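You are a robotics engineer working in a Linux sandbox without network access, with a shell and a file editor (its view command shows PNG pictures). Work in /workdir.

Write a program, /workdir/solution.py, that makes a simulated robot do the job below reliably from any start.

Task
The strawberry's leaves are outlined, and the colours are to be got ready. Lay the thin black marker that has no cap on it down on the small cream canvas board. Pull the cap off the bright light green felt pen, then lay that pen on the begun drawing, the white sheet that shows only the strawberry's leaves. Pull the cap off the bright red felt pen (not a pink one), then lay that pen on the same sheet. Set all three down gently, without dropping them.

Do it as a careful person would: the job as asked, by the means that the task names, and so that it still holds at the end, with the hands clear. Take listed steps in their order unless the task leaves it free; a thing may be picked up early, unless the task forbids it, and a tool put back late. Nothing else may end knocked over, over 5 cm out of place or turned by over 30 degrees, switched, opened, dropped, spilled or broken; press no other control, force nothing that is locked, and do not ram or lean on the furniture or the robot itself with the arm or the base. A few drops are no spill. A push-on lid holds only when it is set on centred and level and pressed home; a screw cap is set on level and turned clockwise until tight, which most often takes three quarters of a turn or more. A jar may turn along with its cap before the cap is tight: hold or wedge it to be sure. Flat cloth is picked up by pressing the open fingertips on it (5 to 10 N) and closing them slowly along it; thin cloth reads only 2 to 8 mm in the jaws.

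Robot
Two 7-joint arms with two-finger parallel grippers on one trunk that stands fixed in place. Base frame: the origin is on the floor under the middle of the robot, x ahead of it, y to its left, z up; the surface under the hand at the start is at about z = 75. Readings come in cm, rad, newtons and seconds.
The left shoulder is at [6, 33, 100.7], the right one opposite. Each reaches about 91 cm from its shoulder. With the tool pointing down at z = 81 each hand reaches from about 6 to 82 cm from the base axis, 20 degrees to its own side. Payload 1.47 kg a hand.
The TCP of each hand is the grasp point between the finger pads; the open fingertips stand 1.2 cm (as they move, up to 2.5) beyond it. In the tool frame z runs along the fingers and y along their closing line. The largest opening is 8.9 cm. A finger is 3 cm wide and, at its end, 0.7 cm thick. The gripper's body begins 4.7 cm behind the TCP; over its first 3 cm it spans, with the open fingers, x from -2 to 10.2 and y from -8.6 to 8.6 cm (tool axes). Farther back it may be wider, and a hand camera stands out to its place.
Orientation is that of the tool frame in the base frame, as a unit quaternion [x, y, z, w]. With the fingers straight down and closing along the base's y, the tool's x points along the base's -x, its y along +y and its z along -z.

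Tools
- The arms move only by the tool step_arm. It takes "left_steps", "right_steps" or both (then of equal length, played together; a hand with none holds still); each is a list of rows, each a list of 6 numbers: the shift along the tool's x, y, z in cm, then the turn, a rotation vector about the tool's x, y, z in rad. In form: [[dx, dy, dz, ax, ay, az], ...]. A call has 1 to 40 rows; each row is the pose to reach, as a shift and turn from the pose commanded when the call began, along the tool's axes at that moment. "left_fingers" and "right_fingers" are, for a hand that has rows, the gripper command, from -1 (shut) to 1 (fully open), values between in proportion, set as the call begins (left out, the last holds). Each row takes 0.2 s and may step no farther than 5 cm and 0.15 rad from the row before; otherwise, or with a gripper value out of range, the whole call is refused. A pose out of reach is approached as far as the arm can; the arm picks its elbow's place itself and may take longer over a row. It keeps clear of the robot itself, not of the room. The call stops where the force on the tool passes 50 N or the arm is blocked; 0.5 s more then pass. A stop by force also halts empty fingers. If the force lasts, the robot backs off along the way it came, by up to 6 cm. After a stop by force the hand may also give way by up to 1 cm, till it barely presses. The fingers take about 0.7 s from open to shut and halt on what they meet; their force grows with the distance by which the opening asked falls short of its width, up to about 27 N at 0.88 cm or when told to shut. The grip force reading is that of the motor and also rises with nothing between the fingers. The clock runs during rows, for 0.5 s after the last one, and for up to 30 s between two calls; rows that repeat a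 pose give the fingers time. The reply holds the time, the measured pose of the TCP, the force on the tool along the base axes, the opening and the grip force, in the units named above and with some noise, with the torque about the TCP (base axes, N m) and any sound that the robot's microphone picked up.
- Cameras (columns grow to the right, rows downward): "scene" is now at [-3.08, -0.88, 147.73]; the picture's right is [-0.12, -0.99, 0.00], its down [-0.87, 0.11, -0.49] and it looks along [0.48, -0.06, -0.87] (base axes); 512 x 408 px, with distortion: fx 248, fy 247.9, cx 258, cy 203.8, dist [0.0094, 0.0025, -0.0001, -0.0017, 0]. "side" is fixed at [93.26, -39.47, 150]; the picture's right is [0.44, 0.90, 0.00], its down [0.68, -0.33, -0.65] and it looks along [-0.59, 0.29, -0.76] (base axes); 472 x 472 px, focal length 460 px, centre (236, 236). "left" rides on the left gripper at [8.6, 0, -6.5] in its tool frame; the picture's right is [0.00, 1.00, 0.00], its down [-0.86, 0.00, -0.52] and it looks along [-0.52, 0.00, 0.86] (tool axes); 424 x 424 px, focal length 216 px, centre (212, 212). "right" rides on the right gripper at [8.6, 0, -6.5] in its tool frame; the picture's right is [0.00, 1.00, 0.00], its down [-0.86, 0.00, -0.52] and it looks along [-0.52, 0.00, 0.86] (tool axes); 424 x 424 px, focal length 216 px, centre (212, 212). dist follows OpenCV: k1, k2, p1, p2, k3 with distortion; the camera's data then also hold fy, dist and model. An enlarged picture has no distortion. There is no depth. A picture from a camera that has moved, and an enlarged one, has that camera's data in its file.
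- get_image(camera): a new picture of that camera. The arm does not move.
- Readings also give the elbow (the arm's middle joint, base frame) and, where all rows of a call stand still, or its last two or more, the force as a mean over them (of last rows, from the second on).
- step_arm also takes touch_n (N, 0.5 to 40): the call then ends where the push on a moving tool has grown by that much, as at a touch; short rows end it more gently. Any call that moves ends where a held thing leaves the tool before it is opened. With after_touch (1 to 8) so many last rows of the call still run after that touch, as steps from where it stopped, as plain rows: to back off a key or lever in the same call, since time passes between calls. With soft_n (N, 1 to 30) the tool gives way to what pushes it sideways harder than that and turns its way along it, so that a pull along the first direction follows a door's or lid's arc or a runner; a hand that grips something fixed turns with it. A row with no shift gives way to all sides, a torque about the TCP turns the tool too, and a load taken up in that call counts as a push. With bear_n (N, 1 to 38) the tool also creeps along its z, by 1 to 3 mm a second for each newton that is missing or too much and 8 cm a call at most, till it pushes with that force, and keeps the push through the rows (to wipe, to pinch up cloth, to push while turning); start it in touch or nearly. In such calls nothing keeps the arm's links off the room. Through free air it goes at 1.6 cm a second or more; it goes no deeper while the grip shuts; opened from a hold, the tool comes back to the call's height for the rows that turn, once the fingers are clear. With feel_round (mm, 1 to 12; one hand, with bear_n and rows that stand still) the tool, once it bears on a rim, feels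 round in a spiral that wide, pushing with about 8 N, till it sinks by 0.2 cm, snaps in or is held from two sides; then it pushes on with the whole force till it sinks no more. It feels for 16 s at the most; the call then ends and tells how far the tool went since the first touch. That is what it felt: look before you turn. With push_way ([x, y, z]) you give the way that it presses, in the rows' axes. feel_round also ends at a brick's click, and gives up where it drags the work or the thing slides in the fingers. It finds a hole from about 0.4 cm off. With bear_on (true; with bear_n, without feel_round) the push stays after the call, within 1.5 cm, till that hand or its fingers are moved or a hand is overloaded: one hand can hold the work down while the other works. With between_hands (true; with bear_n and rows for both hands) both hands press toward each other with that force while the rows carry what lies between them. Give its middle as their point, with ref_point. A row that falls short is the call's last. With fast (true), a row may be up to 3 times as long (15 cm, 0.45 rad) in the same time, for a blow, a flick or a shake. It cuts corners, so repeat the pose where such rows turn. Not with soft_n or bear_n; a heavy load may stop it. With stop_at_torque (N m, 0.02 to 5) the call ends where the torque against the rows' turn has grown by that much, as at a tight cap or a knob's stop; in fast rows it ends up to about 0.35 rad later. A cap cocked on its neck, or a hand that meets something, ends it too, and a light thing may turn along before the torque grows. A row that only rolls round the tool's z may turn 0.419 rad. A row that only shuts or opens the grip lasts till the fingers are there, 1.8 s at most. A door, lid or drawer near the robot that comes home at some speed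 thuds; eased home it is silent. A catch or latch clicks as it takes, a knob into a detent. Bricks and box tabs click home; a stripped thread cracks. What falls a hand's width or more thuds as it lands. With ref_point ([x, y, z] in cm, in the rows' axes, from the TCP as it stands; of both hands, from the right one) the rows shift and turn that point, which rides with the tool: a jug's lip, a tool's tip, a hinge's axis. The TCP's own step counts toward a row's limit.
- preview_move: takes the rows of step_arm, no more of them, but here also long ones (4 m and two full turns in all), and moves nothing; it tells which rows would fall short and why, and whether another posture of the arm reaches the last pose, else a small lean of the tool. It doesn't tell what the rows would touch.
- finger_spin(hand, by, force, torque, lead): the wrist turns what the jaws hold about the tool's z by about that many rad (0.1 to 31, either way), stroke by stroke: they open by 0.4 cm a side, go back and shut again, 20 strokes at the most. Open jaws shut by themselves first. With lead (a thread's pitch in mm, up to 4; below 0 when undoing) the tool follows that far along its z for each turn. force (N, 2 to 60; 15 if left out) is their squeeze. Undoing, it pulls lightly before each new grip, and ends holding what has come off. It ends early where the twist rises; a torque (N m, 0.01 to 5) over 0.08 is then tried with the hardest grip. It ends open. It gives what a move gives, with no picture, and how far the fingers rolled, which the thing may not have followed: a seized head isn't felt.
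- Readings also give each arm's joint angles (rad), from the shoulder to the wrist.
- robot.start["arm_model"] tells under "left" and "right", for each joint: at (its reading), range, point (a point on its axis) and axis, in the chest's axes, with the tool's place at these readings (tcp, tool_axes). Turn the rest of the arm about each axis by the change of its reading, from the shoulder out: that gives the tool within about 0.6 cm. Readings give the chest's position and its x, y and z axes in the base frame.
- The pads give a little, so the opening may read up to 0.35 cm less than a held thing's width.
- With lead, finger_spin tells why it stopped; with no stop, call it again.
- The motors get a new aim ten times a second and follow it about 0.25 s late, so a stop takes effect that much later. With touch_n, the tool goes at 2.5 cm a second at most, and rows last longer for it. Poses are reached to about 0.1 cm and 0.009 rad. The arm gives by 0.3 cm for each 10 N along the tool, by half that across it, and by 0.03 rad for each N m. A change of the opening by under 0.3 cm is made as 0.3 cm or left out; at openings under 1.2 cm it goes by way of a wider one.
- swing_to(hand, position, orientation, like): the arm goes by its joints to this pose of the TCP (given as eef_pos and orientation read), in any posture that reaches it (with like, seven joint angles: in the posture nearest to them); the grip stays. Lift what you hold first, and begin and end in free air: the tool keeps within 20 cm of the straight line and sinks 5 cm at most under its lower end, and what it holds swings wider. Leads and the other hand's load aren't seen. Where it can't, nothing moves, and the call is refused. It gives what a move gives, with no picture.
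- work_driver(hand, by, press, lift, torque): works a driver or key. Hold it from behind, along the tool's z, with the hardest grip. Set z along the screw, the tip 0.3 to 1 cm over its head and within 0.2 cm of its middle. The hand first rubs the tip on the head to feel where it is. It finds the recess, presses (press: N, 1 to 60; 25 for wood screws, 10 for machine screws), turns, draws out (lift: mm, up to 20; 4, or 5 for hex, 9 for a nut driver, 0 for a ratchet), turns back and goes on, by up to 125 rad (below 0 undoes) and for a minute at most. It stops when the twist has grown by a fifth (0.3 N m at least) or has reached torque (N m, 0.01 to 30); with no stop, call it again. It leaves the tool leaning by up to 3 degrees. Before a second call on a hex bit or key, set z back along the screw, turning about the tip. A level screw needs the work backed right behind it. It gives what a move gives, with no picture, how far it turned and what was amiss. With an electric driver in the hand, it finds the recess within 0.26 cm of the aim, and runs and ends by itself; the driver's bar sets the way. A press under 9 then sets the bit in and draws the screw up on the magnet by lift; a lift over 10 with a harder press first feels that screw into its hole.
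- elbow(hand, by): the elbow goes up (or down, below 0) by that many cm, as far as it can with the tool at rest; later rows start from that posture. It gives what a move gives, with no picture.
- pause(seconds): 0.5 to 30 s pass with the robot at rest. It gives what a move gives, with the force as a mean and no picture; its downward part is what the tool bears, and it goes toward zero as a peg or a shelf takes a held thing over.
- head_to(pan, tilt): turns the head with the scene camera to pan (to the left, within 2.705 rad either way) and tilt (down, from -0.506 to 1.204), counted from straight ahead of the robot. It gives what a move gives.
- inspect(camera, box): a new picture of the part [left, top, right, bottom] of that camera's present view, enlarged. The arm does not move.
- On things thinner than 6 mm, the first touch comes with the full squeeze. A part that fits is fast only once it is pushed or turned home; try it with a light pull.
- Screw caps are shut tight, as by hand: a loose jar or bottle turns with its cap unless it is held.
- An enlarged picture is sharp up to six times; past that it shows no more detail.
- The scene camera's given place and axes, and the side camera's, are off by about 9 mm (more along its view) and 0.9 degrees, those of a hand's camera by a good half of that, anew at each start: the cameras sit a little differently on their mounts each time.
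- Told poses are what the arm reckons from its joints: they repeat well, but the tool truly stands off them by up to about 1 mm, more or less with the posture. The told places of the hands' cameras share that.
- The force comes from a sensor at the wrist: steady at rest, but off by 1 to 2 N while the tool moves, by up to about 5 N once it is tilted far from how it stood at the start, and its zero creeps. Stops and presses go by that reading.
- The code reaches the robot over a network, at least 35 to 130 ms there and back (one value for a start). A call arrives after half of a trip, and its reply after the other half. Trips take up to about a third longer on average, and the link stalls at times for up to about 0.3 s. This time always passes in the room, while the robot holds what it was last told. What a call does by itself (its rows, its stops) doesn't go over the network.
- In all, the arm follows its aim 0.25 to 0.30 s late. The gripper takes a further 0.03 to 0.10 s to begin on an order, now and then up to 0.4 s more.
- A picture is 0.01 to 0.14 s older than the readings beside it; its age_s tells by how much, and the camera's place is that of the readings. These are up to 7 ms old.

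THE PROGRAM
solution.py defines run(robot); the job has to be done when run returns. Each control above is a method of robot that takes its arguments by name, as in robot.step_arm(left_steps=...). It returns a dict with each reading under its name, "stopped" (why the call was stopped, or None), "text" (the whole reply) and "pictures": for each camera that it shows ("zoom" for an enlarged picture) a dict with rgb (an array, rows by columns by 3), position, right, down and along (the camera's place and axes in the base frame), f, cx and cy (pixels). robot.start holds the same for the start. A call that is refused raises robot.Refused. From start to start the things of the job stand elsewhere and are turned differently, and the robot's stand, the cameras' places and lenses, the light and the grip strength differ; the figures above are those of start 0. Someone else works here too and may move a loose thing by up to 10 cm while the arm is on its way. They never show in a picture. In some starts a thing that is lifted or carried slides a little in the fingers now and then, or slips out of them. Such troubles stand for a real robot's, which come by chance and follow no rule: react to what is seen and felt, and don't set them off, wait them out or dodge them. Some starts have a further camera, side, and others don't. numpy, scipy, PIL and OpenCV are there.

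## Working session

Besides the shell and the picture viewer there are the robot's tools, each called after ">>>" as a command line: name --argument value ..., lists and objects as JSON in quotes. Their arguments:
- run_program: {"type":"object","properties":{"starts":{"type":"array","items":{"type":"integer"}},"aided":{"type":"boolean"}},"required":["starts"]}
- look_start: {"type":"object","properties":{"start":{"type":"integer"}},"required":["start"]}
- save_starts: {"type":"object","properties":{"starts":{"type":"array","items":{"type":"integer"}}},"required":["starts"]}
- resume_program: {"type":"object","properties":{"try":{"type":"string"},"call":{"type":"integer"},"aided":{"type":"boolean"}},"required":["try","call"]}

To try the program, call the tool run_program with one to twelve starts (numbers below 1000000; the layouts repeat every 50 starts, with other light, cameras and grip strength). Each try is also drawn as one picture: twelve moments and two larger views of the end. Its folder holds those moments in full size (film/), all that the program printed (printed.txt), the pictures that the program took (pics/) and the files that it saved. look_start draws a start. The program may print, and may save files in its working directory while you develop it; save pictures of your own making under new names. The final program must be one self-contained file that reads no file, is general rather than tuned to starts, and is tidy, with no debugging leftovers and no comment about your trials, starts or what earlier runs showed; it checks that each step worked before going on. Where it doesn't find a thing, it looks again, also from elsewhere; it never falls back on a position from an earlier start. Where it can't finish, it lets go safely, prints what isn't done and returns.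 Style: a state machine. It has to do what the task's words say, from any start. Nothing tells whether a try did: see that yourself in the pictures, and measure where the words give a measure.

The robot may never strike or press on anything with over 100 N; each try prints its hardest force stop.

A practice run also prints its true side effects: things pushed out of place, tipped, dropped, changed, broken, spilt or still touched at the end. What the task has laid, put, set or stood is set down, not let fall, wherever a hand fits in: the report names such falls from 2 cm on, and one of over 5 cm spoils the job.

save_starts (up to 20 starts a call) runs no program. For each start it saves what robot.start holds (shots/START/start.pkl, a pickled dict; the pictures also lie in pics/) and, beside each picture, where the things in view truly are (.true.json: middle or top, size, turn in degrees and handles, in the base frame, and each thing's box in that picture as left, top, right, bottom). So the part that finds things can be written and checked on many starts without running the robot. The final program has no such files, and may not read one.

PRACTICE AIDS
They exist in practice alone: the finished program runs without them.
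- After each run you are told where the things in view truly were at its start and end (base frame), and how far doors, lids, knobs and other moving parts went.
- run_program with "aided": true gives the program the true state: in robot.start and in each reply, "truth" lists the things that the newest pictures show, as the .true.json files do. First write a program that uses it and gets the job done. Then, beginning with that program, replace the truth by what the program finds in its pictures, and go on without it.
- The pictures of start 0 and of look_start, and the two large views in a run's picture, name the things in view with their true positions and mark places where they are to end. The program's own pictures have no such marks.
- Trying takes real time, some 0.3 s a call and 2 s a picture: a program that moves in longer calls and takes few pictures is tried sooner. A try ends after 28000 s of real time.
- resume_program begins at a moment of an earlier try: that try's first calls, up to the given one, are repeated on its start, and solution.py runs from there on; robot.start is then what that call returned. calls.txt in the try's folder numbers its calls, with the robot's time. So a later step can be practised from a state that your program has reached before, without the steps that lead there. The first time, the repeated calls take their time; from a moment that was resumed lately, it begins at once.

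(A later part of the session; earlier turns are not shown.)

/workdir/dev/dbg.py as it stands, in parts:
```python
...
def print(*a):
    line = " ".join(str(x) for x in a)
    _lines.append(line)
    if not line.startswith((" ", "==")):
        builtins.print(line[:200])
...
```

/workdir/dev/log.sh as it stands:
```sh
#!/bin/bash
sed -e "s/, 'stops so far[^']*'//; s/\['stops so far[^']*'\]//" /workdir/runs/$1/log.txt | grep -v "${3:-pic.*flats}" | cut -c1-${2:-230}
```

>>> run_program --starts '[27,77,162,265,371,460,568,654,756,819]'

```text
start 27: the program ran to its end; ended at 240 s after 138 calls; force stops 0; side effects: none; picture: runs/013_start27/film.png
truly, at the start (base frame, cm): fine marker middle [65.4, -7.6, 75.5], turned 142.0 degrees; canvas board middle [40.1, 29.7, 75.2], turned -103.0 degrees; lime felt pen middle [36.0, -2.0, 75.6], turned -90.0 degrees; begun strawberry drawing middle [62.1, -2.6, 75.0], its own corners [[52.0, 12.5, 75.0], [51.2, -17.2, 75.0], [72.2, -17.7, 75.0], [73.0, 12.0, 75.0]], 100% lying open; felt pen middle [36.0, -12.0, 75.6], turned -90.0 degrees; felt pen cap middle [30.3, -12.0, 75.6], turned -90.0 degrees; lime felt pen cap middle [30.3, -2.0, 75.6], turned -90.0 degrees; felt pen middle [57.1, 20.5, 75.6], turned -3.0 degrees; felt pen cap middle [56.8, 14.7, 75.6], turned -3.0 degrees; forest felt pen middle [61.2, 20.3, 75.6], turned -4.0 degrees; forest felt pen cap middle [60.8, 14.6, 75.6], turned -4.0 degrees; sky felt pen middle [62.6, 20.5, 75.6], turned -4.0 degrees; sky felt pen cap middle [62.2, 14.8, 75.6], turned -4.0 degrees; navy felt pen middle [64.0, 20.5, 75.6], turned 86.0 degrees; navy felt pen cap middle [63.5, 14.7, 75.6], turned 86.0 degrees; felt pen middle [65.5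, 20.5, 75.6], turned -4.0 degrees
truly, at the end (base frame, cm): fine marker middle [40.1, 29.7, 75.9], turned 168.0 degrees; canvas board middle [40.1, 29.7, 75.2], turned -103.0 degrees; lime felt pen middle [62.3, -2.6, 75.7], turned -1.0 degrees; begun strawberry drawing middle [62.1, -2.6, 75.0], its own corners [[52.0, 12.5, 75.0], [51.2, -17.2, 75.0], [72.2, -17.7, 75.0], [73.0, 12.0, 75.0]], 100% lying open; felt pen middle [57.3, -2.5, 75.7], turned -1.0 degrees; pencil sketch of cherries middle [58.5, 58.5, 75.0], its own corners [[47.5, 65.1, 75.0], [48.6, 50.4, 75.0], [69.5, 51.8, 75.0], [68.5, 66.6, 75.0]], 100% lying open; strawberry colouring page middle [58.5, -42.5, 75.0], its own corners [[47.5, -28.0, 75.0], [48.5, -57.7, 75.0], [69.5, -57.0, 75.0], [68.5, -27.3, 75.0]], 100% lying open; dot-to-dot sheet middle [58.0, 40.0, 75.0], its own corners [[47.9, 47.9, 75.0], [47.1, 33.2, 75.0], [68.1, 32.0, 75.0], [68.9, 46.8, 75.0]], 100% lying open; paint dish middle [66.5, -70.0, 77.3], turned -90.0 degrees; ruler middle [64.0, 73.5, 75.1], turned -2.0 degrees; pencil middle [71.9, 50.7, 75.4], turned 4.0 degrees
Done: the marker lies on the board and both uncapped pens lie on the drawing.
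head [ 0.33 -0.98] eye [[-0.75, -0.07, 1.07], [-0.92, -0.73, 1.89]]

start 77: the program ran to its end; ended at 230 s after 125 calls; force stops 0; side effects: none; picture: runs/013_start77/film.png
truly, at the start (base frame, cm): fine marker middle [65.4, -7.6, 75.5], turned 142.0 degrees; canvas board middle [40.1, 29.7, 75.2], turned -103.0 degrees; lime felt pen middle [36.0, -2.0, 75.6], turned -90.0 degrees; begun strawberry drawing middle [62.1, -2.6, 75.0], its own corners [[52.0, 12.5, 75.0], [51.2, -17.2, 75.0], [72.2, -17.7, 75.0], [73.0, 12.0, 75.0]], 100% lying open; felt pen middle [36.0, -12.0, 75.6], turned -90.0 degrees; felt pen cap middle [30.3, -12.0, 75.6], turned -90.0 degrees; felt pen middle [57.1, 20.5, 75.6], turned -3.0 degrees; felt pen cap middle [56.8, 14.7, 75.6], turned -3.0 degrees; lime felt pen cap middle [30.3, -2.0, 75.6], turned -90.0 degrees; fine marker cap middle [70.8, -24.2, 75.7], turned 70.0 degrees; forest felt pen middle [61.2, 20.3, 75.6], turned -4.0 degrees; forest felt pen cap middle [60.8, 14.6, 75.6], turned -4.0 degrees; sky felt pen middle [62.6, 20.5, 75.6], turned -4.0 degrees; strawberry colouring page middle [58.5, -42.5, 75.0], its own corners [[47.5, -28.0, 75.0], [48.5, -57.7, 75.0], [69.5, -57.0, 75.0], [68.5, -27.3, 75.0]], 100% lying open; sky felt pen cap middle [62.2, 14.8, 75.6], turned -4.0 degrees; navy felt pen middle [64.0, 20.5, 75.6], turned 86.0 degrees
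truly, at the end (base frame, cm): fine marker middle [40.0, 29.8, 75.9], turned 167.0 degrees; canvas board middle [40.1, 29.7, 75.2], turned -103.0 degrees; lime felt pen middle [61.6, -2.4, 75.7], turned 0.0 degrees; begun strawberry drawing middle [62.1, -2.6, 75.0], its own corners [[52.0, 12.5, 75.0], [51.2, -17.2, 75.0], [72.2, -17.7, 75.0], [73.0, 12.0, 75.0]], 100% lying open; felt pen middle [56.6, -2.6, 75.7], turned -1.0 degrees; pencil sketch of cherries middle [58.5, 58.5, 75.0], its own corners [[47.5, 65.1, 75.0], [48.6, 50.4, 75.0], [69.5, 51.8, 75.0], [68.5, 66.6, 75.0]], 100% lying open; strawberry colouring page middle [58.5, -42.5, 75.0], its own corners [[47.5, -28.0, 75.0], [48.5, -57.7, 75.0], [69.5, -57.0, 75.0], [68.5, -27.3, 75.0]], 100% lying open; dot-to-dot sheet middle [58.0, 40.0, 75.0], its own corners [[47.9, 47.9, 75.0], [47.1, 33.2, 75.0], [68.1, 32.0, 75.0], [68.9, 46.8, 75.0]], 100% lying open; ruler middle [64.0, 73.5, 75.1], turned -2.0 degrees; paint dish middle [66.5, -70.0, 77.3], turned -90.0 degrees; pencil middle [71.9, 50.7, 75.4], turned 4.0 degrees
truly, parts that move: ink pad lid turns from 0 (shut) to 180 (open) degrees: 180 at the start, 180 to 180 on the way, 180 at the end
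Done: the marker lies on the board and both uncapped pens lie on the drawing.
head [ 3.18 -2.14] eye [[-0.84, -0.34, 0.53], [-0.14, 0.4, 1.04]]

start 162: the program ran to its end; ended at 205 s after 107 calls; force stops 0; side effects: none; picture: runs/013_start162/film.png
truly, at the start (base frame, cm): fine marker middle [65.4, -12.6, 75.5], turned 142.0 degrees; canvas board middle [40.9, 6.9, 75.2], turned 59.0 degrees; lime felt pen middle [36.0, -7.0, 75.6], turned -90.0 degrees; begun strawberry drawing middle [62.1, -7.6, 75.0], its own corners [[52.0, 7.5, 75.0], [51.2, -22.2, 75.0], [72.2, -22.7, 75.0], [73.0, 7.0, 75.0]], 100% lying open; felt pen middle [36.0, -17.0, 75.6], turned -90.0 degrees; felt pen cap middle [56.8, 9.7, 75.6], turned -3.0 degrees; forest felt pen cap middle [60.8, 9.6, 75.6], turned -4.0 degrees; sky felt pen cap middle [62.2, 9.8, 75.6], turned -4.0 degrees; felt pen middle [57.1, 15.5, 75.6], turned -3.0 degrees; navy felt pen cap middle [63.5, 9.7, 75.6], turned 86.0 degrees; forest felt pen middle [61.2, 15.3, 75.6], turned -4.0 degrees; felt pen cap middle [65.1, 9.7, 75.6], turned -4.0 degrees; sky felt pen middle [62.6, 15.5, 75.6], turned -4.0 degrees; navy felt pen middle [64.0, 15.5, 75.6], turned 86.0 degrees; felt pen middle [65.5, 15.5, 75.6], turned -4.0 degrees; magenta felt pen middle [68.1, 14.5, 75.6], turned -5.0 degrees
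truly, at the end (base frame, cm): fine marker middle [40.8, 6.9, 75.9], turned 148.0 degrees; canvas board middle [40.9, 6.9, 75.2], turned 59.0 degrees; lime felt pen middle [62.3, -8.0, 75.7], turned -1.0 degrees; begun strawberry drawing middle [62.1, -7.6, 75.0], its own corners [[52.0, 7.5, 75.0], [51.2, -22.2, 75.0], [72.2, -22.7, 75.0], [73.0, 7.0, 75.0]], 100% lying open; felt pen middle [57.1, -7.7, 75.7], turned -1.0 degrees; pencil sketch of cherries middle [58.5, 53.5, 75.0], its own corners [[47.5, 60.1, 75.0], [48.6, 45.4, 75.0], [69.5, 46.8, 75.0], [68.5, 61.6, 75.0]], 100% lying open; strawberry colouring page middle [58.5, -47.5, 75.0], its own corners [[47.5, -33.0, 75.0], [48.5, -62.7, 75.0], [69.5, -62.0, 75.0], [68.5, -32.3, 75.0]], 100% lying open; ruler middle [64.0, 68.5, 75.1], turned -2.0 degrees; dot-to-dot sheet middle [58.0, 35.0, 75.0], its own corners [[47.9, 42.9, 75.0], [47.1, 28.2, 75.0], [68.1, 27.0, 75.0], [68.9, 41.8, 75.0]], 100% lying open; paint dish middle [66.5, -75.0, 77.3], turned -90.0 degrees
Done: the marker lies on the board and both uncapped pens lie on the drawing.
head [0.13 0.  ] eye [[-0.76, 0.63, 0.67], [0.02, -0.84, 0.4]]

start 265: the program ran to its end; ended at 222 s after 120 calls; force stops 0; side effects: none; picture: runs/013_start265/film.png
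truly, at the start (base frame, cm): fine marker middle [65.4, -7.6, 75.5], turned 142.0 degrees; canvas board middle [28.6, 28.5, 75.2], turned 52.0 degrees; lime felt pen middle [36.0, -2.0, 75.6], turned -90.0 degrees; begun strawberry drawing middle [62.1, -2.6, 75.0], its own corners [[52.0, 12.5, 75.0], [51.2, -17.2, 75.0], [72.2, -17.7, 75.0], [73.0, 12.0, 75.0]], 100% lying open; felt pen middle [36.0, -12.0, 75.6], turned -90.0 degrees; forest felt pen middle [61.2, 20.3, 75.6], turned -4.0 degrees; sky felt pen middle [62.6, 20.5, 75.6], turned -4.0 degrees; navy felt pen middle [64.0, 20.5, 75.6], turned 86.0 degrees; felt pen middle [57.1, 20.5, 75.6], turned -3.0 degrees; felt pen middle [65.5, 20.5, 75.6], turned -4.0 degrees; sky felt pen cap middle [62.2, 14.8, 75.6], turned -4.0 degrees; forest felt pen cap middle [60.8, 14.6, 75.6], turned -4.0 degrees; navy felt pen cap middle [63.5, 14.7, 75.6], turned 86.0 degrees; felt pen cap middle [56.8, 14.7, 75.6], turned -3.0 degrees; magenta felt pen middle [68.1, 19.5, 75.6], turned -5.0 degrees; felt pen cap middle [65.1, 14.7, 75.6], turned -4.0 degrees
truly, at the end (base frame, cm): fine marker middle [28.6, 28.6, 75.9], turned 141.0 degrees; canvas board middle [28.6, 28.5, 75.2], turned 52.0 degrees; lime felt pen middle [61.2, -2.7, 75.7], turned -1.0 degrees; begun strawberry drawing middle [62.1, -2.6, 75.0], its own corners [[52.0, 12.5, 75.0], [51.2, -17.2, 75.0], [72.2, -17.7, 75.0], [73.0, 12.0, 75.0]], 100% lying open; felt pen middle [56.4, -2.7, 75.7], turned -1.0 degrees; pencil sketch of cherries middle [58.5, 58.5, 75.0], its own corners [[47.5, 65.1, 75.0], [48.6, 50.4, 75.0], [69.5, 51.8, 75.0], [68.5, 66.6, 75.0]], 100% lying open; strawberry colouring page middle [58.5, -42.5, 75.0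], its own corners [[47.5, -28.0, 75.0], [48.5, -57.7, 75.0], [69.5, -57.0, 75.0], [68.5, -27.3, 75.0]], 100% lying open; dot-to-dot sheet middle [58.0, 40.0, 75.0], its own corners [[47.9, 47.9, 75.0], [47.1, 33.2, 75.0], [68.1, 32.0, 75.0], [68.9, 46.8, 75.0]], 100% lying open; ruler middle [64.0, 73.5, 75.1], turned -2.0 degrees; paint dish middle [66.5, -70.0, 77.3], turned -90.0 degrees; pencil middle [71.9, 50.7, 75.4], turned 4.0 degrees
truly, parts that move: ink pad lid turns from 0 (shut) to 180 (open) degrees: 180 at the start, 180 to 180 on the way, 180 at the end
SURVEY: swing_to was refused: it found no way there; nothing moved
Done: the marker lies on the board and both uncapped pens lie on the drawing.
head [1.26 0.86] eye [[-0.35, -0.81, 0.08], [0.1, -0.26, 0.02]]

start 371: the program ran to its end; ended at 256 s after 143 calls; force stops 0; side effects: none; picture: runs/013_start371/film.png
truly, at the start (base frame, cm): fine marker middle [65.4, -7.6, 75.5], turned 142.0 degrees; canvas board middle [38.1, 44.8, 75.2], turned 8.0 degrees; lime felt pen middle [36.0, -2.0, 75.6], turned -90.0 degrees; begun strawberry drawing middle [62.1, -2.6, 75.0], its own corners [[52.0, 12.5, 75.0], [51.2, -17.2, 75.0], [72.2, -17.7, 75.0], [73.0, 12.0, 75.0]], 100% lying open; felt pen middle [36.0, -12.0, 75.6], turned -90.0 degrees; felt pen middle [57.1, 20.5, 75.6], turned -3.0 degrees; felt pen cap middle [56.8, 14.7, 75.6], turned -3.0 degrees; forest felt pen middle [61.2, 20.3, 75.6], turned -4.0 degrees; sky felt pen middle [62.6, 20.5, 75.6], turned -4.0 degrees; forest felt pen cap middle [60.8, 14.6, 75.6], turned -4.0 degrees; navy felt pen middle [64.0, 20.5, 75.6], turned 86.0 degrees; sky felt pen cap middle [62.2, 14.8, 75.6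], turned -4.0 degrees; felt pen middle [65.5, 20.5, 75.6], turned -4.0 degrees; navy felt pen cap middle [63.5, 14.7, 75.6], turned 86.0 degrees; dot-to-dot sheet middle [58.0, 40.0, 75.0], its own corners [[47.9, 47.9, 75.0], [47.1, 33.2, 75.0], [68.1, 32.0, 75.0], [68.9, 46.8, 75.0]], 100% lying open; felt pen cap middle [65.1, 14.7, 75.6], turned -4.0 degrees
truly, at the end (base frame, cm): fine marker middle [38.4, 44.8, 75.9], turned 98.0 degrees; canvas board middle [38.1, 44.8, 75.2], turned 8.0 degrees; lime felt pen middle [63.3, -3.5, 75.7], turned -2.0 degrees; begun strawberry drawing middle [62.1, -2.6, 75.0], its own corners [[51.9, 12.5, 75.0], [51.2, -17.2, 75.0], [72.2, -17.7, 75.0], [72.9, 12.0, 75.0]], 100% lying open; felt pen middle [58.4, -3.2, 75.7], turned -2.0 degrees; pencil sketch of cherries middle [58.5, 58.5, 75.0], its own corners [[47.5, 65.1, 75.0], [48.6, 50.4, 75.0], [69.5, 51.8, 75.0], [68.5, 66.6, 75.0]], 100% lying open; strawberry colouring page middle [58.5, -42.5, 75.0], its own corners [[47.5, -28.0, 75.0], [48.5, -57.7, 75.0], [69.5, -57.0, 75.0], [68.5, -27.3, 75.0]], 100% lying open; dot-to-dot sheet middle [58.0, 40.0, 75.0], its own corners [[47.9, 47.9, 75.0], [47.1, 33.2, 75.0], [68.1, 32.0, 75.0], [68.9, 46.8, 75.0]], 100% lying open; ruler middle [64.0, 73.5, 75.1], turned -2.0 degrees; paint dish middle [66.5, -70.0, 77.3], turned -90.0 degrees; pencil middle [71.9, 50.7, 75.4], turned 4.0 degrees
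Done: the marker lies on the board and both uncapped pens lie on the drawing.
head [-1.15  0.85] eye [[-0.07, 0.06, -0.21], [-0.65, -0.18, 1.24]]

start 460: the program ran to its end; ended at 211 s after 117 calls; force stops 0; side effects: none; picture: runs/013_start460/film.png
truly, at the start (base frame, cm): fine marker middle [65.4, -12.6, 75.5], turned 142.0 degrees; canvas board middle [28.9, 26.4, 75.2], turned -82.0 degrees; lime felt pen middle [36.0, -7.0, 75.6], turned -90.0 degrees; begun strawberry drawing middle [62.1, -7.6, 75.0], its own corners [[52.0, 7.5, 75.0], [51.2, -22.2, 75.0], [72.2, -22.7, 75.0], [73.0, 7.0, 75.0]], 100% lying open; felt pen middle [36.0, -17.0, 75.6], turned -90.0 degrees; felt pen middle [57.1, 15.5, 75.6], turned -3.0 degrees; strawberry colouring page middle [58.5, -47.5, 75.0], its own corners [[47.5, -33.0, 75.0], [48.5, -62.7, 75.0], [69.5, -62.0, 75.0], [68.5, -32.3, 75.0]], 100% lying open; felt pen cap middle [56.8, 9.7, 75.6], turned -3.0 degrees; fine marker cap middle [70.8, -29.2, 75.7], turned 70.0 degrees; forest felt pen middle [61.2, 15.3, 75.6], turned -4.0 degrees; felt pen cap middle [30.3, -17.0, 75.6], turned -90.0 degrees; forest felt pen cap middle [60.8, 9.6, 75.6], turned -4.0 degrees; sky felt pen middle [62.6, 15.5, 75.6], turned -4.0 degrees; sky felt pen cap middle [62.2, 9.8, 75.6], turned -4.0 degrees; navy felt pen middle [64.0, 15.5, 75.6], turned 86.0 degrees; navy felt pen cap middle [63.5, 9.7, 75.6], turned 86.0 degrees
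truly, at the end (base frame, cm): fine marker middle [29.0, 26.4, 75.9], turned -173.0 degrees; canvas board middle [28.9, 26.4, 75.2], turned -82.0 degrees; lime felt pen middle [61.9, -7.9, 75.7], turned -1.0 degrees; begun strawberry drawing middle [62.1, -7.6, 75.0], its own corners [[52.1, 7.6, 75.0], [51.1, -22.1, 75.0], [72.1, -22.8, 75.0], [73.1, 6.9, 75.0]], 100% lying open; felt pen middle [57.0, -7.9, 75.7], turned -1.0 degrees; pencil sketch of cherries middle [58.5, 53.5, 75.0], its own corners [[47.5, 60.1, 75.0], [48.6, 45.4, 75.0], [69.5, 46.8, 75.0], [68.5, 61.6, 75.0]], 100% lying open; strawberry colouring page middle [58.5, -47.5, 75.0], its own corners [[47.5, -33.0, 75.0], [48.5, -62.7, 75.0], [69.5, -62.0, 75.0], [68.5, -32.3, 75.0]], 100% lying open; ruler middle [64.0, 68.5, 75.1], turned -2.0 degrees; dot-to-dot sheet middle [58.0, 35.0, 75.0], its own corners [[47.9, 42.9, 75.0], [47.1, 28.2, 75.0], [68.1, 27.0, 75.0], [68.9, 41.8, 75.0]], 100% lying open; paint dish middle [66.5, -75.0, 77.3], turned -90.0 degrees
truly, parts that move: ink pad lid turns from 0 (shut) to 180 (open) degrees: 180 at the start, 180 to 180 on the way, 180 at the end
Done: the marker lies on the board and both uncapped pens lie on the drawing.
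head [0.03 0.77] eye [[-0.46, -0.32, 1.13], [-0.66, -0.15, 0.26]]

start 568: the program ran to its end; ended at 223 s after 123 calls; force stops 0; side effects: none; picture: runs/013_start568/film.png
truly, at the start (base frame, cm): fine marker middle [70.4, -12.6, 75.5], turned 142.0 degrees; canvas board middle [32.5, 29.3, 75.2], turned 36.0 degrees; lime felt pen middle [41.0, -7.0, 75.6], turned -90.0 degrees; begun strawberry drawing middle [67.1, -7.6, 75.0], its own corners [[57.0, 7.5, 75.0], [56.2, -22.2, 75.0], [77.2, -22.7, 75.0], [78.0, 7.0, 75.0]], 100% lying open; felt pen middle [41.0, -17.0, 75.6], turned -90.0 degrees; felt pen cap middle [61.8, 9.7, 75.6], turned -3.0 degrees; felt pen cap middle [35.3, -17.0, 75.6], turned -90.0 degrees; felt pen middle [62.1, 15.5, 75.6], turned -3.0 degrees; forest felt pen cap middle [65.8, 9.6, 75.6], turned -4.0 degrees; lime felt pen cap middle [35.3, -7.0, 75.6], turned -90.0 degrees; forest felt pen middle [66.2, 15.3, 75.6], turned -4.0 degrees; sky felt pen cap middle [67.2, 9.8, 75.6], turned -4.0 degrees; sky felt pen middle [67.6, 15.5, 75.6], turned -4.0 degrees; navy felt pen cap middle [68.5, 9.7, 75.6], turned 86.0 degrees; navy felt pen middle [69.0, 15.5, 75.6], turned 86.0 degrees; felt pen cap middle [70.1, 9.7, 75.6], turned -4.0 degrees
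truly, at the end (base frame, cm): fine marker middle [32.5, 29.3, 75.9], turned 126.0 degrees; canvas board middle [32.5, 29.3, 75.2], turned 36.0 degrees; lime felt pen middle [66.6, -8.2, 75.7], turned -2.0 degrees; begun strawberry drawing middle [67.1, -7.6, 75.0], its own corners [[57.0, 7.5, 75.0], [56.2, -22.2, 75.0], [77.2, -22.7, 75.0], [78.0, 7.0, 75.0]], 100% lying open; felt pen middle [61.7, -8.3, 75.7], turned -2.0 degrees; pencil sketch of cherries middle [63.5, 53.5, 75.0], its own corners [[52.5, 60.1, 75.0], [53.6, 45.4, 75.0], [74.5, 46.8, 75.0], [73.5, 61.6, 75.0]], 100% lying open; strawberry colouring page middle [63.5, -47.5, 75.0], its own corners [[52.5, -33.0, 75.0], [53.5, -62.7, 75.0], [74.5, -62.0, 75.0], [73.5, -32.3, 75.0]], 100% lying open; ruler middle [69.0, 68.5, 75.1], turned -2.0 degrees; dot-to-dot sheet middle [63.0, 35.0, 75.0], its own corners [[52.9, 42.9, 75.0], [52.1, 28.1, 75.0], [73.1, 27.0, 75.0], [73.9, 41.8, 75.0]], 100% lying open; left table drawer middle [48.7, 30.0, 65.5], slid to 0.0 (shut 0.0, open 32.0)
truly, parts that move: right table drawer slides from 0 (shut) to 320 (open) mm: 0 at the start, 0 to 0 on the way, 0 at the end; left table drawer slides from 0 (shut) to 320 (open) mm: 0 at the start, 0 to 0 on the way, 0 at the end
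Done: the marker lies on the board and both uncapped pens lie on the drawing.
head [2.22 0.95] eye [[-0.46, -0.11, 0.62], [-0.52, 0.07, 1.07]]

start 654: the program ran to its end; ended at 226 s after 113 calls; force stops 0; side effects: none; picture: runs/013_start654/film.png
truly, at the start (base frame, cm): fine marker middle [65.4, -12.6, 75.5], turned 142.0 degrees; canvas board middle [35.6, 22.2, 75.2], turned 32.0 degrees; lime felt pen middle [36.0, -7.0, 75.6], turned -90.0 degrees; begun strawberry drawing middle [62.1, -7.6, 75.0], its own corners [[52.0, 7.5, 75.0], [51.2, -22.2, 75.0], [72.2, -22.7, 75.0], [73.0, 7.0, 75.0]], 100% lying open; felt pen middle [36.0, -17.0, 75.6], turned -90.0 degrees; sky felt pen middle [62.6, 15.5, 75.6], turned -4.0 degrees; navy felt pen middle [64.0, 15.5, 75.6], turned 86.0 degrees; forest felt pen middle [61.2, 15.3, 75.6], turned -4.0 degrees; felt pen middle [65.5, 15.5, 75.6], turned -4.0 degrees; magenta felt pen cap middle [68.6, 20.2, 75.6], turned -5.0 degrees; felt pen middle [57.1, 15.5, 75.6], turned -3.0 degrees; salmon felt pen middle [69.6, 15.2, 75.6], turned -5.0 degrees; magenta felt pen middle [68.1, 14.5, 75.6], turned -5.0 degrees; sky felt pen cap middle [62.2, 9.8, 75.6], turned -4.0 degrees; navy felt pen cap middle [63.5, 9.7, 75.6], turned 86.0 degrees; felt pen middle [72.3, 15.3, 75.6], turned -5.0 degrees
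truly, at the end (base frame, cm): fine marker middle [35.6, 22.2, 75.9], turned 122.0 degrees; canvas board middle [35.6, 22.2, 75.2], turned 32.0 degrees; lime felt pen middle [61.3, -7.6, 75.7], turned -1.0 degrees; begun strawberry drawing middle [62.1, -7.6, 75.0], its own corners [[52.0, 7.5, 75.0], [51.2, -22.2, 75.0], [72.2, -22.7, 75.0], [73.0, 7.0, 75.0]], 100% lying open; felt pen middle [56.3, -7.7, 75.7], turned -1.0 degrees; pencil sketch of cherries middle [58.5, 53.5, 75.0], its own corners [[47.5, 60.1, 75.0], [48.6, 45.4, 75.0], [69.5, 46.8, 75.0], [68.5, 61.6, 75.0]], 100% lying open; strawberry colouring page middle [58.5, -47.5, 75.0], its own corners [[47.5, -33.0, 75.0], [48.5, -62.7, 75.0], [69.5, -62.0, 75.0], [68.5, -32.3, 75.0]], 100% lying open; ruler middle [64.0, 68.5, 75.1], turned -2.0 degrees; dot-to-dot sheet middle [58.0, 35.0, 75.0], its own corners [[47.9, 42.9, 75.0], [47.1, 28.2, 75.0], [68.1, 27.0, 75.0], [68.9, 41.8, 75.0]], 100% lying open; paint dish middle [66.5, -75.0, 77.3], turned -90.0 degrees
truly, parts that move: ink pad lid turns from 0 (shut) to 180 (open) degrees: 180 at the start, 180 to 180 on the way, 180 at the end
Done: the marker lies on the board and both uncapped pens lie on the drawing.
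head [ 2.11 -0.76] eye [[-0.62, 0.36, 0.57], [-0.17, 0.72, 0.62]]

start 756: the program ran to its end; ended at 226 s after 118 calls; force stops 0; side effects: none; picture: runs/013_start756/film.png
truly, at the start (base frame, cm): fine marker middle [65.4, -12.6, 75.5], turned 142.0 degrees; canvas board middle [31.7, 31.3, 75.2], turned -131.0 degrees; lime felt pen middle [36.0, -7.0, 75.6], turned -90.0 degrees; begun strawberry drawing middle [62.1, -7.6, 75.0], its own corners [[52.0, 7.5, 75.0], [51.2, -22.2, 75.0], [72.2, -22.7, 75.0], [73.0, 7.0, 75.0]], 100% lying open; felt pen middle [36.0, -17.0, 75.6], turned -90.0 degrees; felt pen middle [57.1, 15.5, 75.6], turned -3.0 degrees; forest felt pen middle [61.2, 15.3, 75.6], turned -4.0 degrees; felt pen cap middle [56.8, 9.7, 75.6], turned -3.0 degrees; sky felt pen middle [62.6, 15.5, 75.6], turned -4.0 degrees; navy felt pen middle [64.0, 15.5, 75.6], turned 86.0 degrees; dot-to-dot sheet middle [58.0, 35.0, 75.0], its own corners [[47.9, 42.9, 75.0], [47.1, 28.2, 75.0], [68.1, 27.0, 75.0], [68.9, 41.8, 75.0]], 100% lying open; forest felt pen cap middle [60.8, 9.6, 75.6], turned -4.0 degrees; felt pen middle [65.5, 15.5, 75.6], turned -4.0 degrees; sky felt pen cap middle [62.2, 9.8, 75.6], turned -4.0 degrees; navy felt pen cap middle [63.5, 9.7, 75.6], turned 86.0 degrees; magenta felt pen cap middle [68.6, 20.2, 75.6], turned -5.0 degrees
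truly, at the end (base frame, cm): fine marker middle [31.8, 31.4, 75.9], turned 139.0 degrees; canvas board middle [31.7, 31.3, 75.2], turned -131.0 degrees; lime felt pen middle [62.3, -8.4, 75.7], turned -3.0 degrees; begun strawberry drawing middle [62.1, -7.6, 75.0], its own corners [[52.0, 7.5, 75.0], [51.2, -22.2, 75.0], [72.2, -22.7, 75.0], [73.0, 7.0, 75.0]], 100% lying open; felt pen middle [57.3, -8.4, 75.7], turned -3.0 degrees; pencil sketch of cherries middle [58.5, 53.5, 75.0], its own corners [[47.5, 60.1, 75.0], [48.6, 45.4, 75.0], [69.5, 46.8, 75.0], [68.5, 61.6, 75.0]], 100% lying open; strawberry colouring page middle [58.5, -47.5, 75.0], its own corners [[47.5, -33.0, 75.0], [48.5, -62.7, 75.0], [69.5, -62.0, 75.0], [68.5, -32.3, 75.0]], 100% lying open; ruler middle [64.0, 68.5, 75.1], turned -2.0 degrees; dot-to-dot sheet middle [58.0, 35.0, 75.0], its own corners [[47.9, 42.9, 75.0], [47.1, 28.2, 75.0], [68.1, 27.0, 75.0], [68.9, 41.8, 75.0]], 100% lying open; paint dish middle [66.5, -75.0, 77.3], turned -90.0 degrees
truly, parts that move: ink pad lid turns from 0 (shut) to 180 (open) degrees: 180 at the start, 180 to 180 on the way, 180 at the end
Done: the marker lies on the board and both uncapped pens lie on the drawing.
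head [0.48 0.08] eye [[-0.1, -0.03, 0.54], [0.11, 0.18, 0.11]]

start 819: the program ran to its end; ended at 227 s after 124 calls; force stops 0; side effects: none; picture: runs/013_start819/film.png
truly, at the start (base frame, cm): fine marker middle [65.4, -17.6, 75.5], turned 142.0 degrees; canvas board middle [28.7, 30.6, 75.2], turned -169.0 degrees; lime felt pen middle [36.0, -12.0, 75.6], turned -90.0 degrees; begun strawberry drawing middle [62.1, -12.6, 75.0], its own corners [[52.0, 2.5, 75.0], [51.2, -27.2, 75.0], [72.2, -27.7, 75.0], [73.0, 2.0, 75.0]], 100% lying open; felt pen middle [36.0, -22.0, 75.6], turned -90.0 degrees; felt pen middle [57.1, 10.5, 75.6], turned -3.0 degrees; forest felt pen middle [61.2, 10.3, 75.6], turned -4.0 degrees; sky felt pen middle [62.6, 10.5, 75.6], turned -4.0 degrees; navy felt pen middle [64.0, 10.5, 75.6], turned 86.0 degrees; magenta felt pen cap middle [68.6, 15.2, 75.6], turned -5.0 degrees; felt pen middle [65.5, 10.5, 75.6], turned -4.0 degrees; dot-to-dot sheet middle [58.0, 30.0, 75.0], its own corners [[47.9, 37.9, 75.0], [47.1, 23.2, 75.0], [68.1, 22.0, 75.0], [68.9, 36.8, 75.0]], 100% lying open; salmon felt pen middle [69.6, 10.2, 75.6], turned -5.0 degrees; magenta felt pen middle [68.1, 9.5, 75.6], turned -5.0 degrees; eraser middle [74.5, 24.5, 75.6], turned -65.0 degrees; felt pen middle [72.3, 10.3, 75.6], turned -5.0 degrees
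truly, at the end (base frame, cm): fine marker middle [28.9, 30.2, 75.9], turned 101.0 degrees; canvas board middle [28.7, 30.6, 75.2], turned -169.0 degrees; lime felt pen middle [61.1, -13.0, 75.7], turned -2.0 degrees; begun strawberry drawing middle [62.1, -12.6, 75.0], its own corners [[52.0, 2.5, 75.0], [51.2, -27.2, 75.0], [72.2, -27.7, 75.0], [73.0, 2.0, 75.0]], 100% lying open; felt pen middle [56.5, -13.2, 75.7], turned -2.0 degrees; strawberry colouring page middle [58.5, -52.5, 75.0], its own corners [[47.5, -38.0, 75.0], [48.5, -67.7, 75.0], [69.5, -67.0, 75.0], [68.5, -37.3, 75.0]], 100% lying open; pencil sketch of cherries middle [58.5, 48.5, 75.0], its own corners [[47.5, 55.1, 75.0], [48.5, 40.4, 75.0], [69.5, 41.8, 75.0], [68.5, 56.6, 75.0]], 100% lying open; ruler middle [64.0, 63.5, 75.1], turned -2.0 degrees; felt pen cap middle [30.3, -22.0, 75.6], turned -90.0 degrees; dot-to-dot sheet middle [58.0, 30.0, 75.0], its own corners [[47.9, 37.9, 75.0], [47.1, 23.2, 75.0], [68.1, 22.0, 75.0], [68.9, 36.8, 75.0]], 100% lying open; paint dish middle [66.5, -80.0, 77.3], turned -90.0 degrees
Done: the marker lies on the board and both uncapped pens lie on the drawing.
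head [ 2.74 -1.05] eye [[-0.19, 0.27, 0.52], [0.22, 0.0, 0.47]]
```

```bash
cd /workdir/dev && ./log.sh 013_start265 190 | grep -B14 -A14 "refused" ; echo ------; for r in ../runs/013*; do echo "$(basename $r): $(grep '^==' $r/log.txt | grep -v 'survey\|make_plan' | awk '{printf "%s%s ", substr($2,1,3), toupper(substr($3,1,1))}')"; done
```

```text
== survey 
SURVEY: swing_to was refused: it found no way there; nothing moved
== recover 
     6.6 swing r n0 (32.17,-59.13) h17.06 y-45 l0 gap 8.88 F[-0.2, 0.1, 0.2] q[-2.5, 0.9, 2.0, 2.4, -0.8, 1.4, 0.7] 
     8.0 step_ l n3 (50.86,22.96) h20.90 y180 l0 gap 8.88 F[0.2, 0.1, -0.3] q[-0.3, -0.0, 0.5, 2.0, 0.0, 1.1, -2.9] 
    12.1 swing l n0 (32.11,59.19) h16.95 y45 l0 gap 8.88 F[0.6, -0.5, -0.2] q[-0.7, -0.3, -0.0, 2.4, -0.0, 1.0, 0.0] 
== survey 
  pic3 rod black marker (63.85,-8.89) a52.5 L11.68 w1.15
== make_plan black marker
== approach black marker
    18.9 step_ r n23 (63.80,-9.00) h8.61 y53 l0 gap 8.88 F[-0.1, 0.2, 0.0] q[-0.4, 1.1, 1.3, 1.4, -1.0, 1.4, -0.0] 
  pic5 rod black marker (65.29,-7.93) a51.5 L11.77 w0.95
== pick_up black marker
    21.3 step_ r n1 (63.78,-8.91) h8.52 y53 l0 gap 3.28 F[0.0, 0.4, 0.2] q[-0.4, 1.1, 1.3, 1.4, -1.0, 1.4, -0.0] 
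    22.7 step_ r n4 (65.28,-8.01) h2.06 y51 l1 gap 3.28 F[0.0, -0.1, 0.0] q[-0.3, 1.2, 1.2, 1.3, -1.1, 1.3, 0.0] 
    26.0 step_ r n13 (65.28,-7.96) h0.22 y51 l1 gap 3.28 F[0.0, 0.0, 0.1] q[-0.3, 1.2, 1.2, 1.3, -1.1, 1.3, 0.0] 
------
013_start162: appB picB carB setB appG uncG appG picG carG setG appR uncR appR picR carR setR recR 
013_start265: rec appB picB carB setB appG uncG appG picG carG setG appR uncR appR picR carR setR recR 
013_start27: appB picB carB setB appB picB carB setB appG uncG appG picG carG setG appR uncR appR picR carR setR recR 
013_start371: appB appB picB carB setB appB picB carB setB appG uncG appG picG carG setG appR uncR appR picR carR setR recR 
013_start460: appB picB carB setB appG uncG appG picG carG setG appR uncR appR picR carR setR recR 
013_start568: appB appB picB carB setB appG uncG appG picG carG setG appR uncR appR picR carR setR recR 
013_start654: appB appB picB carB setB appG uncG appG picG carG setG appR uncR appR picR carR setR recR 
013_start756: appB picB carB setB appG uncG appG picG carG setG appR uncR appR picR carR setR recR 
013_start77: appB appB picB carB setB appG uncG appG picG carG setG appR uncR appR picR carR setR recR 
013_start819: appB appB picB carB setB appG uncG appG picG carG setG appR uncR appR picR carR setR recR 
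```

```bash
cd /workdir/dev && ./log.sh 013_start265 190 | head -8; head -12 ../runs/013_start265/calls.txt | cut -c1-250; python3 - <<'E'
import json,glob
print(sorted(glob.glob('/workdir/runs/013_start265/*'))[:20])
E
for r in ../runs/013*; do echo $(basename $r); grep -m2 "step_ r\|swing r" $r/log.txt | cut -c1-150; done
```

```text
== survey 
SURVEY: swing_to was refused: it found no way there; nothing moved
== recover 
     6.6 swing r n0 (32.17,-59.13) h17.06 y-45 l0 gap 8.88 F[-0.2, 0.1, 0.2] q[-2.5, 0.9, 2.0, 2.4, -0.8, 1.4, 0.7] 
     8.0 step_ l n3 (50.86,22.96) h20.90 y180 l0 gap 8.88 F[0.2, 0.1, -0.3] q[-0.3, -0.0, 0.5, 2.0, 0.0, 1.1, -2.9] 
    12.1 swing l n0 (32.11,59.19) h16.95 y45 l0 gap 8.88 F[0.6, -0.5, -0.2] q[-0.7, -0.3, -0.0, 2.4, -0.0, 1.0, 0.0] 
== survey 
  pic3 rod black marker (63.85,-8.89) a52.5 L11.68 w1.15
1 1.3 s head_to
2 1.4 s get_image
3 6.6 s swing_to
4 8.0 s step_arm
5 12.1 s swing_to
6 12.2 s inspect
7 12.6 s inspect
8 18.9 s step_arm
9 19.0 s get_image
10 21.3 s step_arm
11 22.7 s step_arm
12 26.0 s step_arm
['/workdir/runs/013_start265/calls.txt', '/workdir/runs/013_start265/film', '/workdir/runs/013_start265/film.png', '/workdir/runs/013_start265/log.txt', '/workdir/runs/013_start265/pics', '/workdir/runs/013_start265/printed.txt', '/workdir/runs/013_start265/solution.py', '/workdir/runs/013_start265/views.pkl']
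013_start162
     6.8 swing r n0 (32.20,-59.11) h17.02 y-45 l0 gap 8.89 F[0.0, 0.0, 0.0] q[-2.5, 0.9, 2.0, 2.4, -0.8, 1.4, 0.7] 
    17.6 step_ r n22 (65.60,-12.94) h8.95 y52 l-0 gap 8.89 F[-0.4, 0.3, 0.2] q[-0.4, 1.1, 1.3, 1.4, -1.0, 1.4, -0.1] 
013_start265
     6.6 swing r n0 (32.17,-59.13) h17.06 y-45 l0 gap 8.88 F[-0.2, 0.1, 0.2] q[-2.5, 0.9, 2.0, 2.4, -0.8, 1.4, 0.7] 
    18.9 step_ r n23 (63.80,-9.00) h8.61 y53 l0 gap 8.88 F[-0.1, 0.2, 0.0] q[-0.4, 1.1, 1.3, 1.4, -1.0, 1.4, -0.0] 
013_start27
     6.4 swing r n0 (32.15,-59.14) h16.99 y-45 l-0 gap 8.87 F[-0.2, 0.4, 0.1] q[-2.5, 0.9, 2.0, 2.4, -0.8, 1.4, 0.7] 
    16.6 step_ r n24 (65.60,-6.70) h8.66 y52 l0 gap 8.87 F[-0.3, 0.6, -0.1] q[-0.2, 1.1, 1.2, 1.2, -1.0, 1.4, -0.0] 
013_start371
     6.5 swing r n0 (32.22,-59.21) h16.99 y-45 l-0 gap 8.89 F[0.1, -0.1, 0.1] q[-2.5, 0.9, 2.0, 2.4, -0.8, 1.4, 0.7] 
    17.1 step_ r n24 (67.62,-8.91) h8.91 y51 l0 gap 8.89 F[-0.2, -0.4, 0.1] q[-0.2, 1.1, 1.2, 1.1, -1.0, 1.5, -0.1] 
013_start460
     6.7 swing r n0 (32.13,-59.16) h17.00 y-45 l0 gap 8.89 F[-0.1, -0.2, -0.1] q[-2.5, 0.9, 2.0, 2.4, -0.8, 1.4, 0.7] 
    16.2 step_ r n21 (65.48,-13.66) h8.93 y53 l0 gap 8.89 F[-0.1, 0.0, 0.0] q[-0.4, 1.1, 1.3, 1.4, -1.0, 1.4, -0.1] 
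013_start568
     7.0 swing r n0 (32.14,-59.16) h17.06 y-45 l-0 gap 8.88 F[0.1, -0.1, 0.1] q[-2.5, 0.9, 2.0, 2.4, -0.8, 1.4, 0.7] 
    16.3 step_ r n22 (68.16,-14.43) h9.14 y51 l-0 gap 8.88 F[0.3, -0.6, 0.0] q[-0.4, 1.1, 1.2, 1.2, -1.0, 1.4, -0.1] 
013_start654
     6.6 swing r n0 (32.18,-59.16) h17.02 y-45 l-0 gap 8.88 F[0.3, -0.4, 0.1] q[-2.5, 0.9, 2.0, 2.4, -0.8, 1.4, 0.7] 
    18.7 step_ r n21 (62.62,-12.25) h8.74 y52 l0 gap 8.88 F[0.3, 0.1, -0.1] q[-0.5, 1.0, 1.3, 1.5, -1.0, 1.4, -0.0] 
013_start756
     6.5 swing r n0 (32.18,-59.17) h16.94 y-45 l0 gap 8.88 F[-0.1, -0.1, -0.3] q[-2.5, 0.9, 2.0, 2.4, -0.8, 1.4, 0.7] 
    16.3 step_ r n21 (65.21,-13.40) h8.96 y51 l-6 gap 8.88 F[-0.2, 0.3, 0.1] q[-0.6, 1.1, 1.3, 1.5, -1.0, 1.3, -0.0] 
013_start77
     7.0 swing r n0 (32.16,-59.19) h16.96 y-45 l-0 gap 8.88 F[-0.2, 0.5, 0.3] q[-2.5, 0.9, 2.0, 2.4, -0.8, 1.4, 0.7] 
    32.1 step_ r n24 (65.65,-7.73) h8.99 y52 l-6 gap 8.88 F[0.1, 0.2, -0.6] q[-0.4, 1.1, 1.3, 1.4, -1.0, 1.3, -0.0] 
013_start819
     6.6 swing r n0 (32.17,-59.12) h17.04 y-45 l-0 gap 8.88 F[0.0, 0.0, 0.0] q[-2.5, 0.9, 2.0, 2.4, -0.8, 1.4, 0.7] 
    17.4 step_ r n19 (62.42,-17.61) h8.90 y50 l0 gap 8.88 F[0.3, 0.0, -0.2] q[-0.6, 1.0, 1.3, 1.6, -1.0, 1.3, -0.0] 
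```

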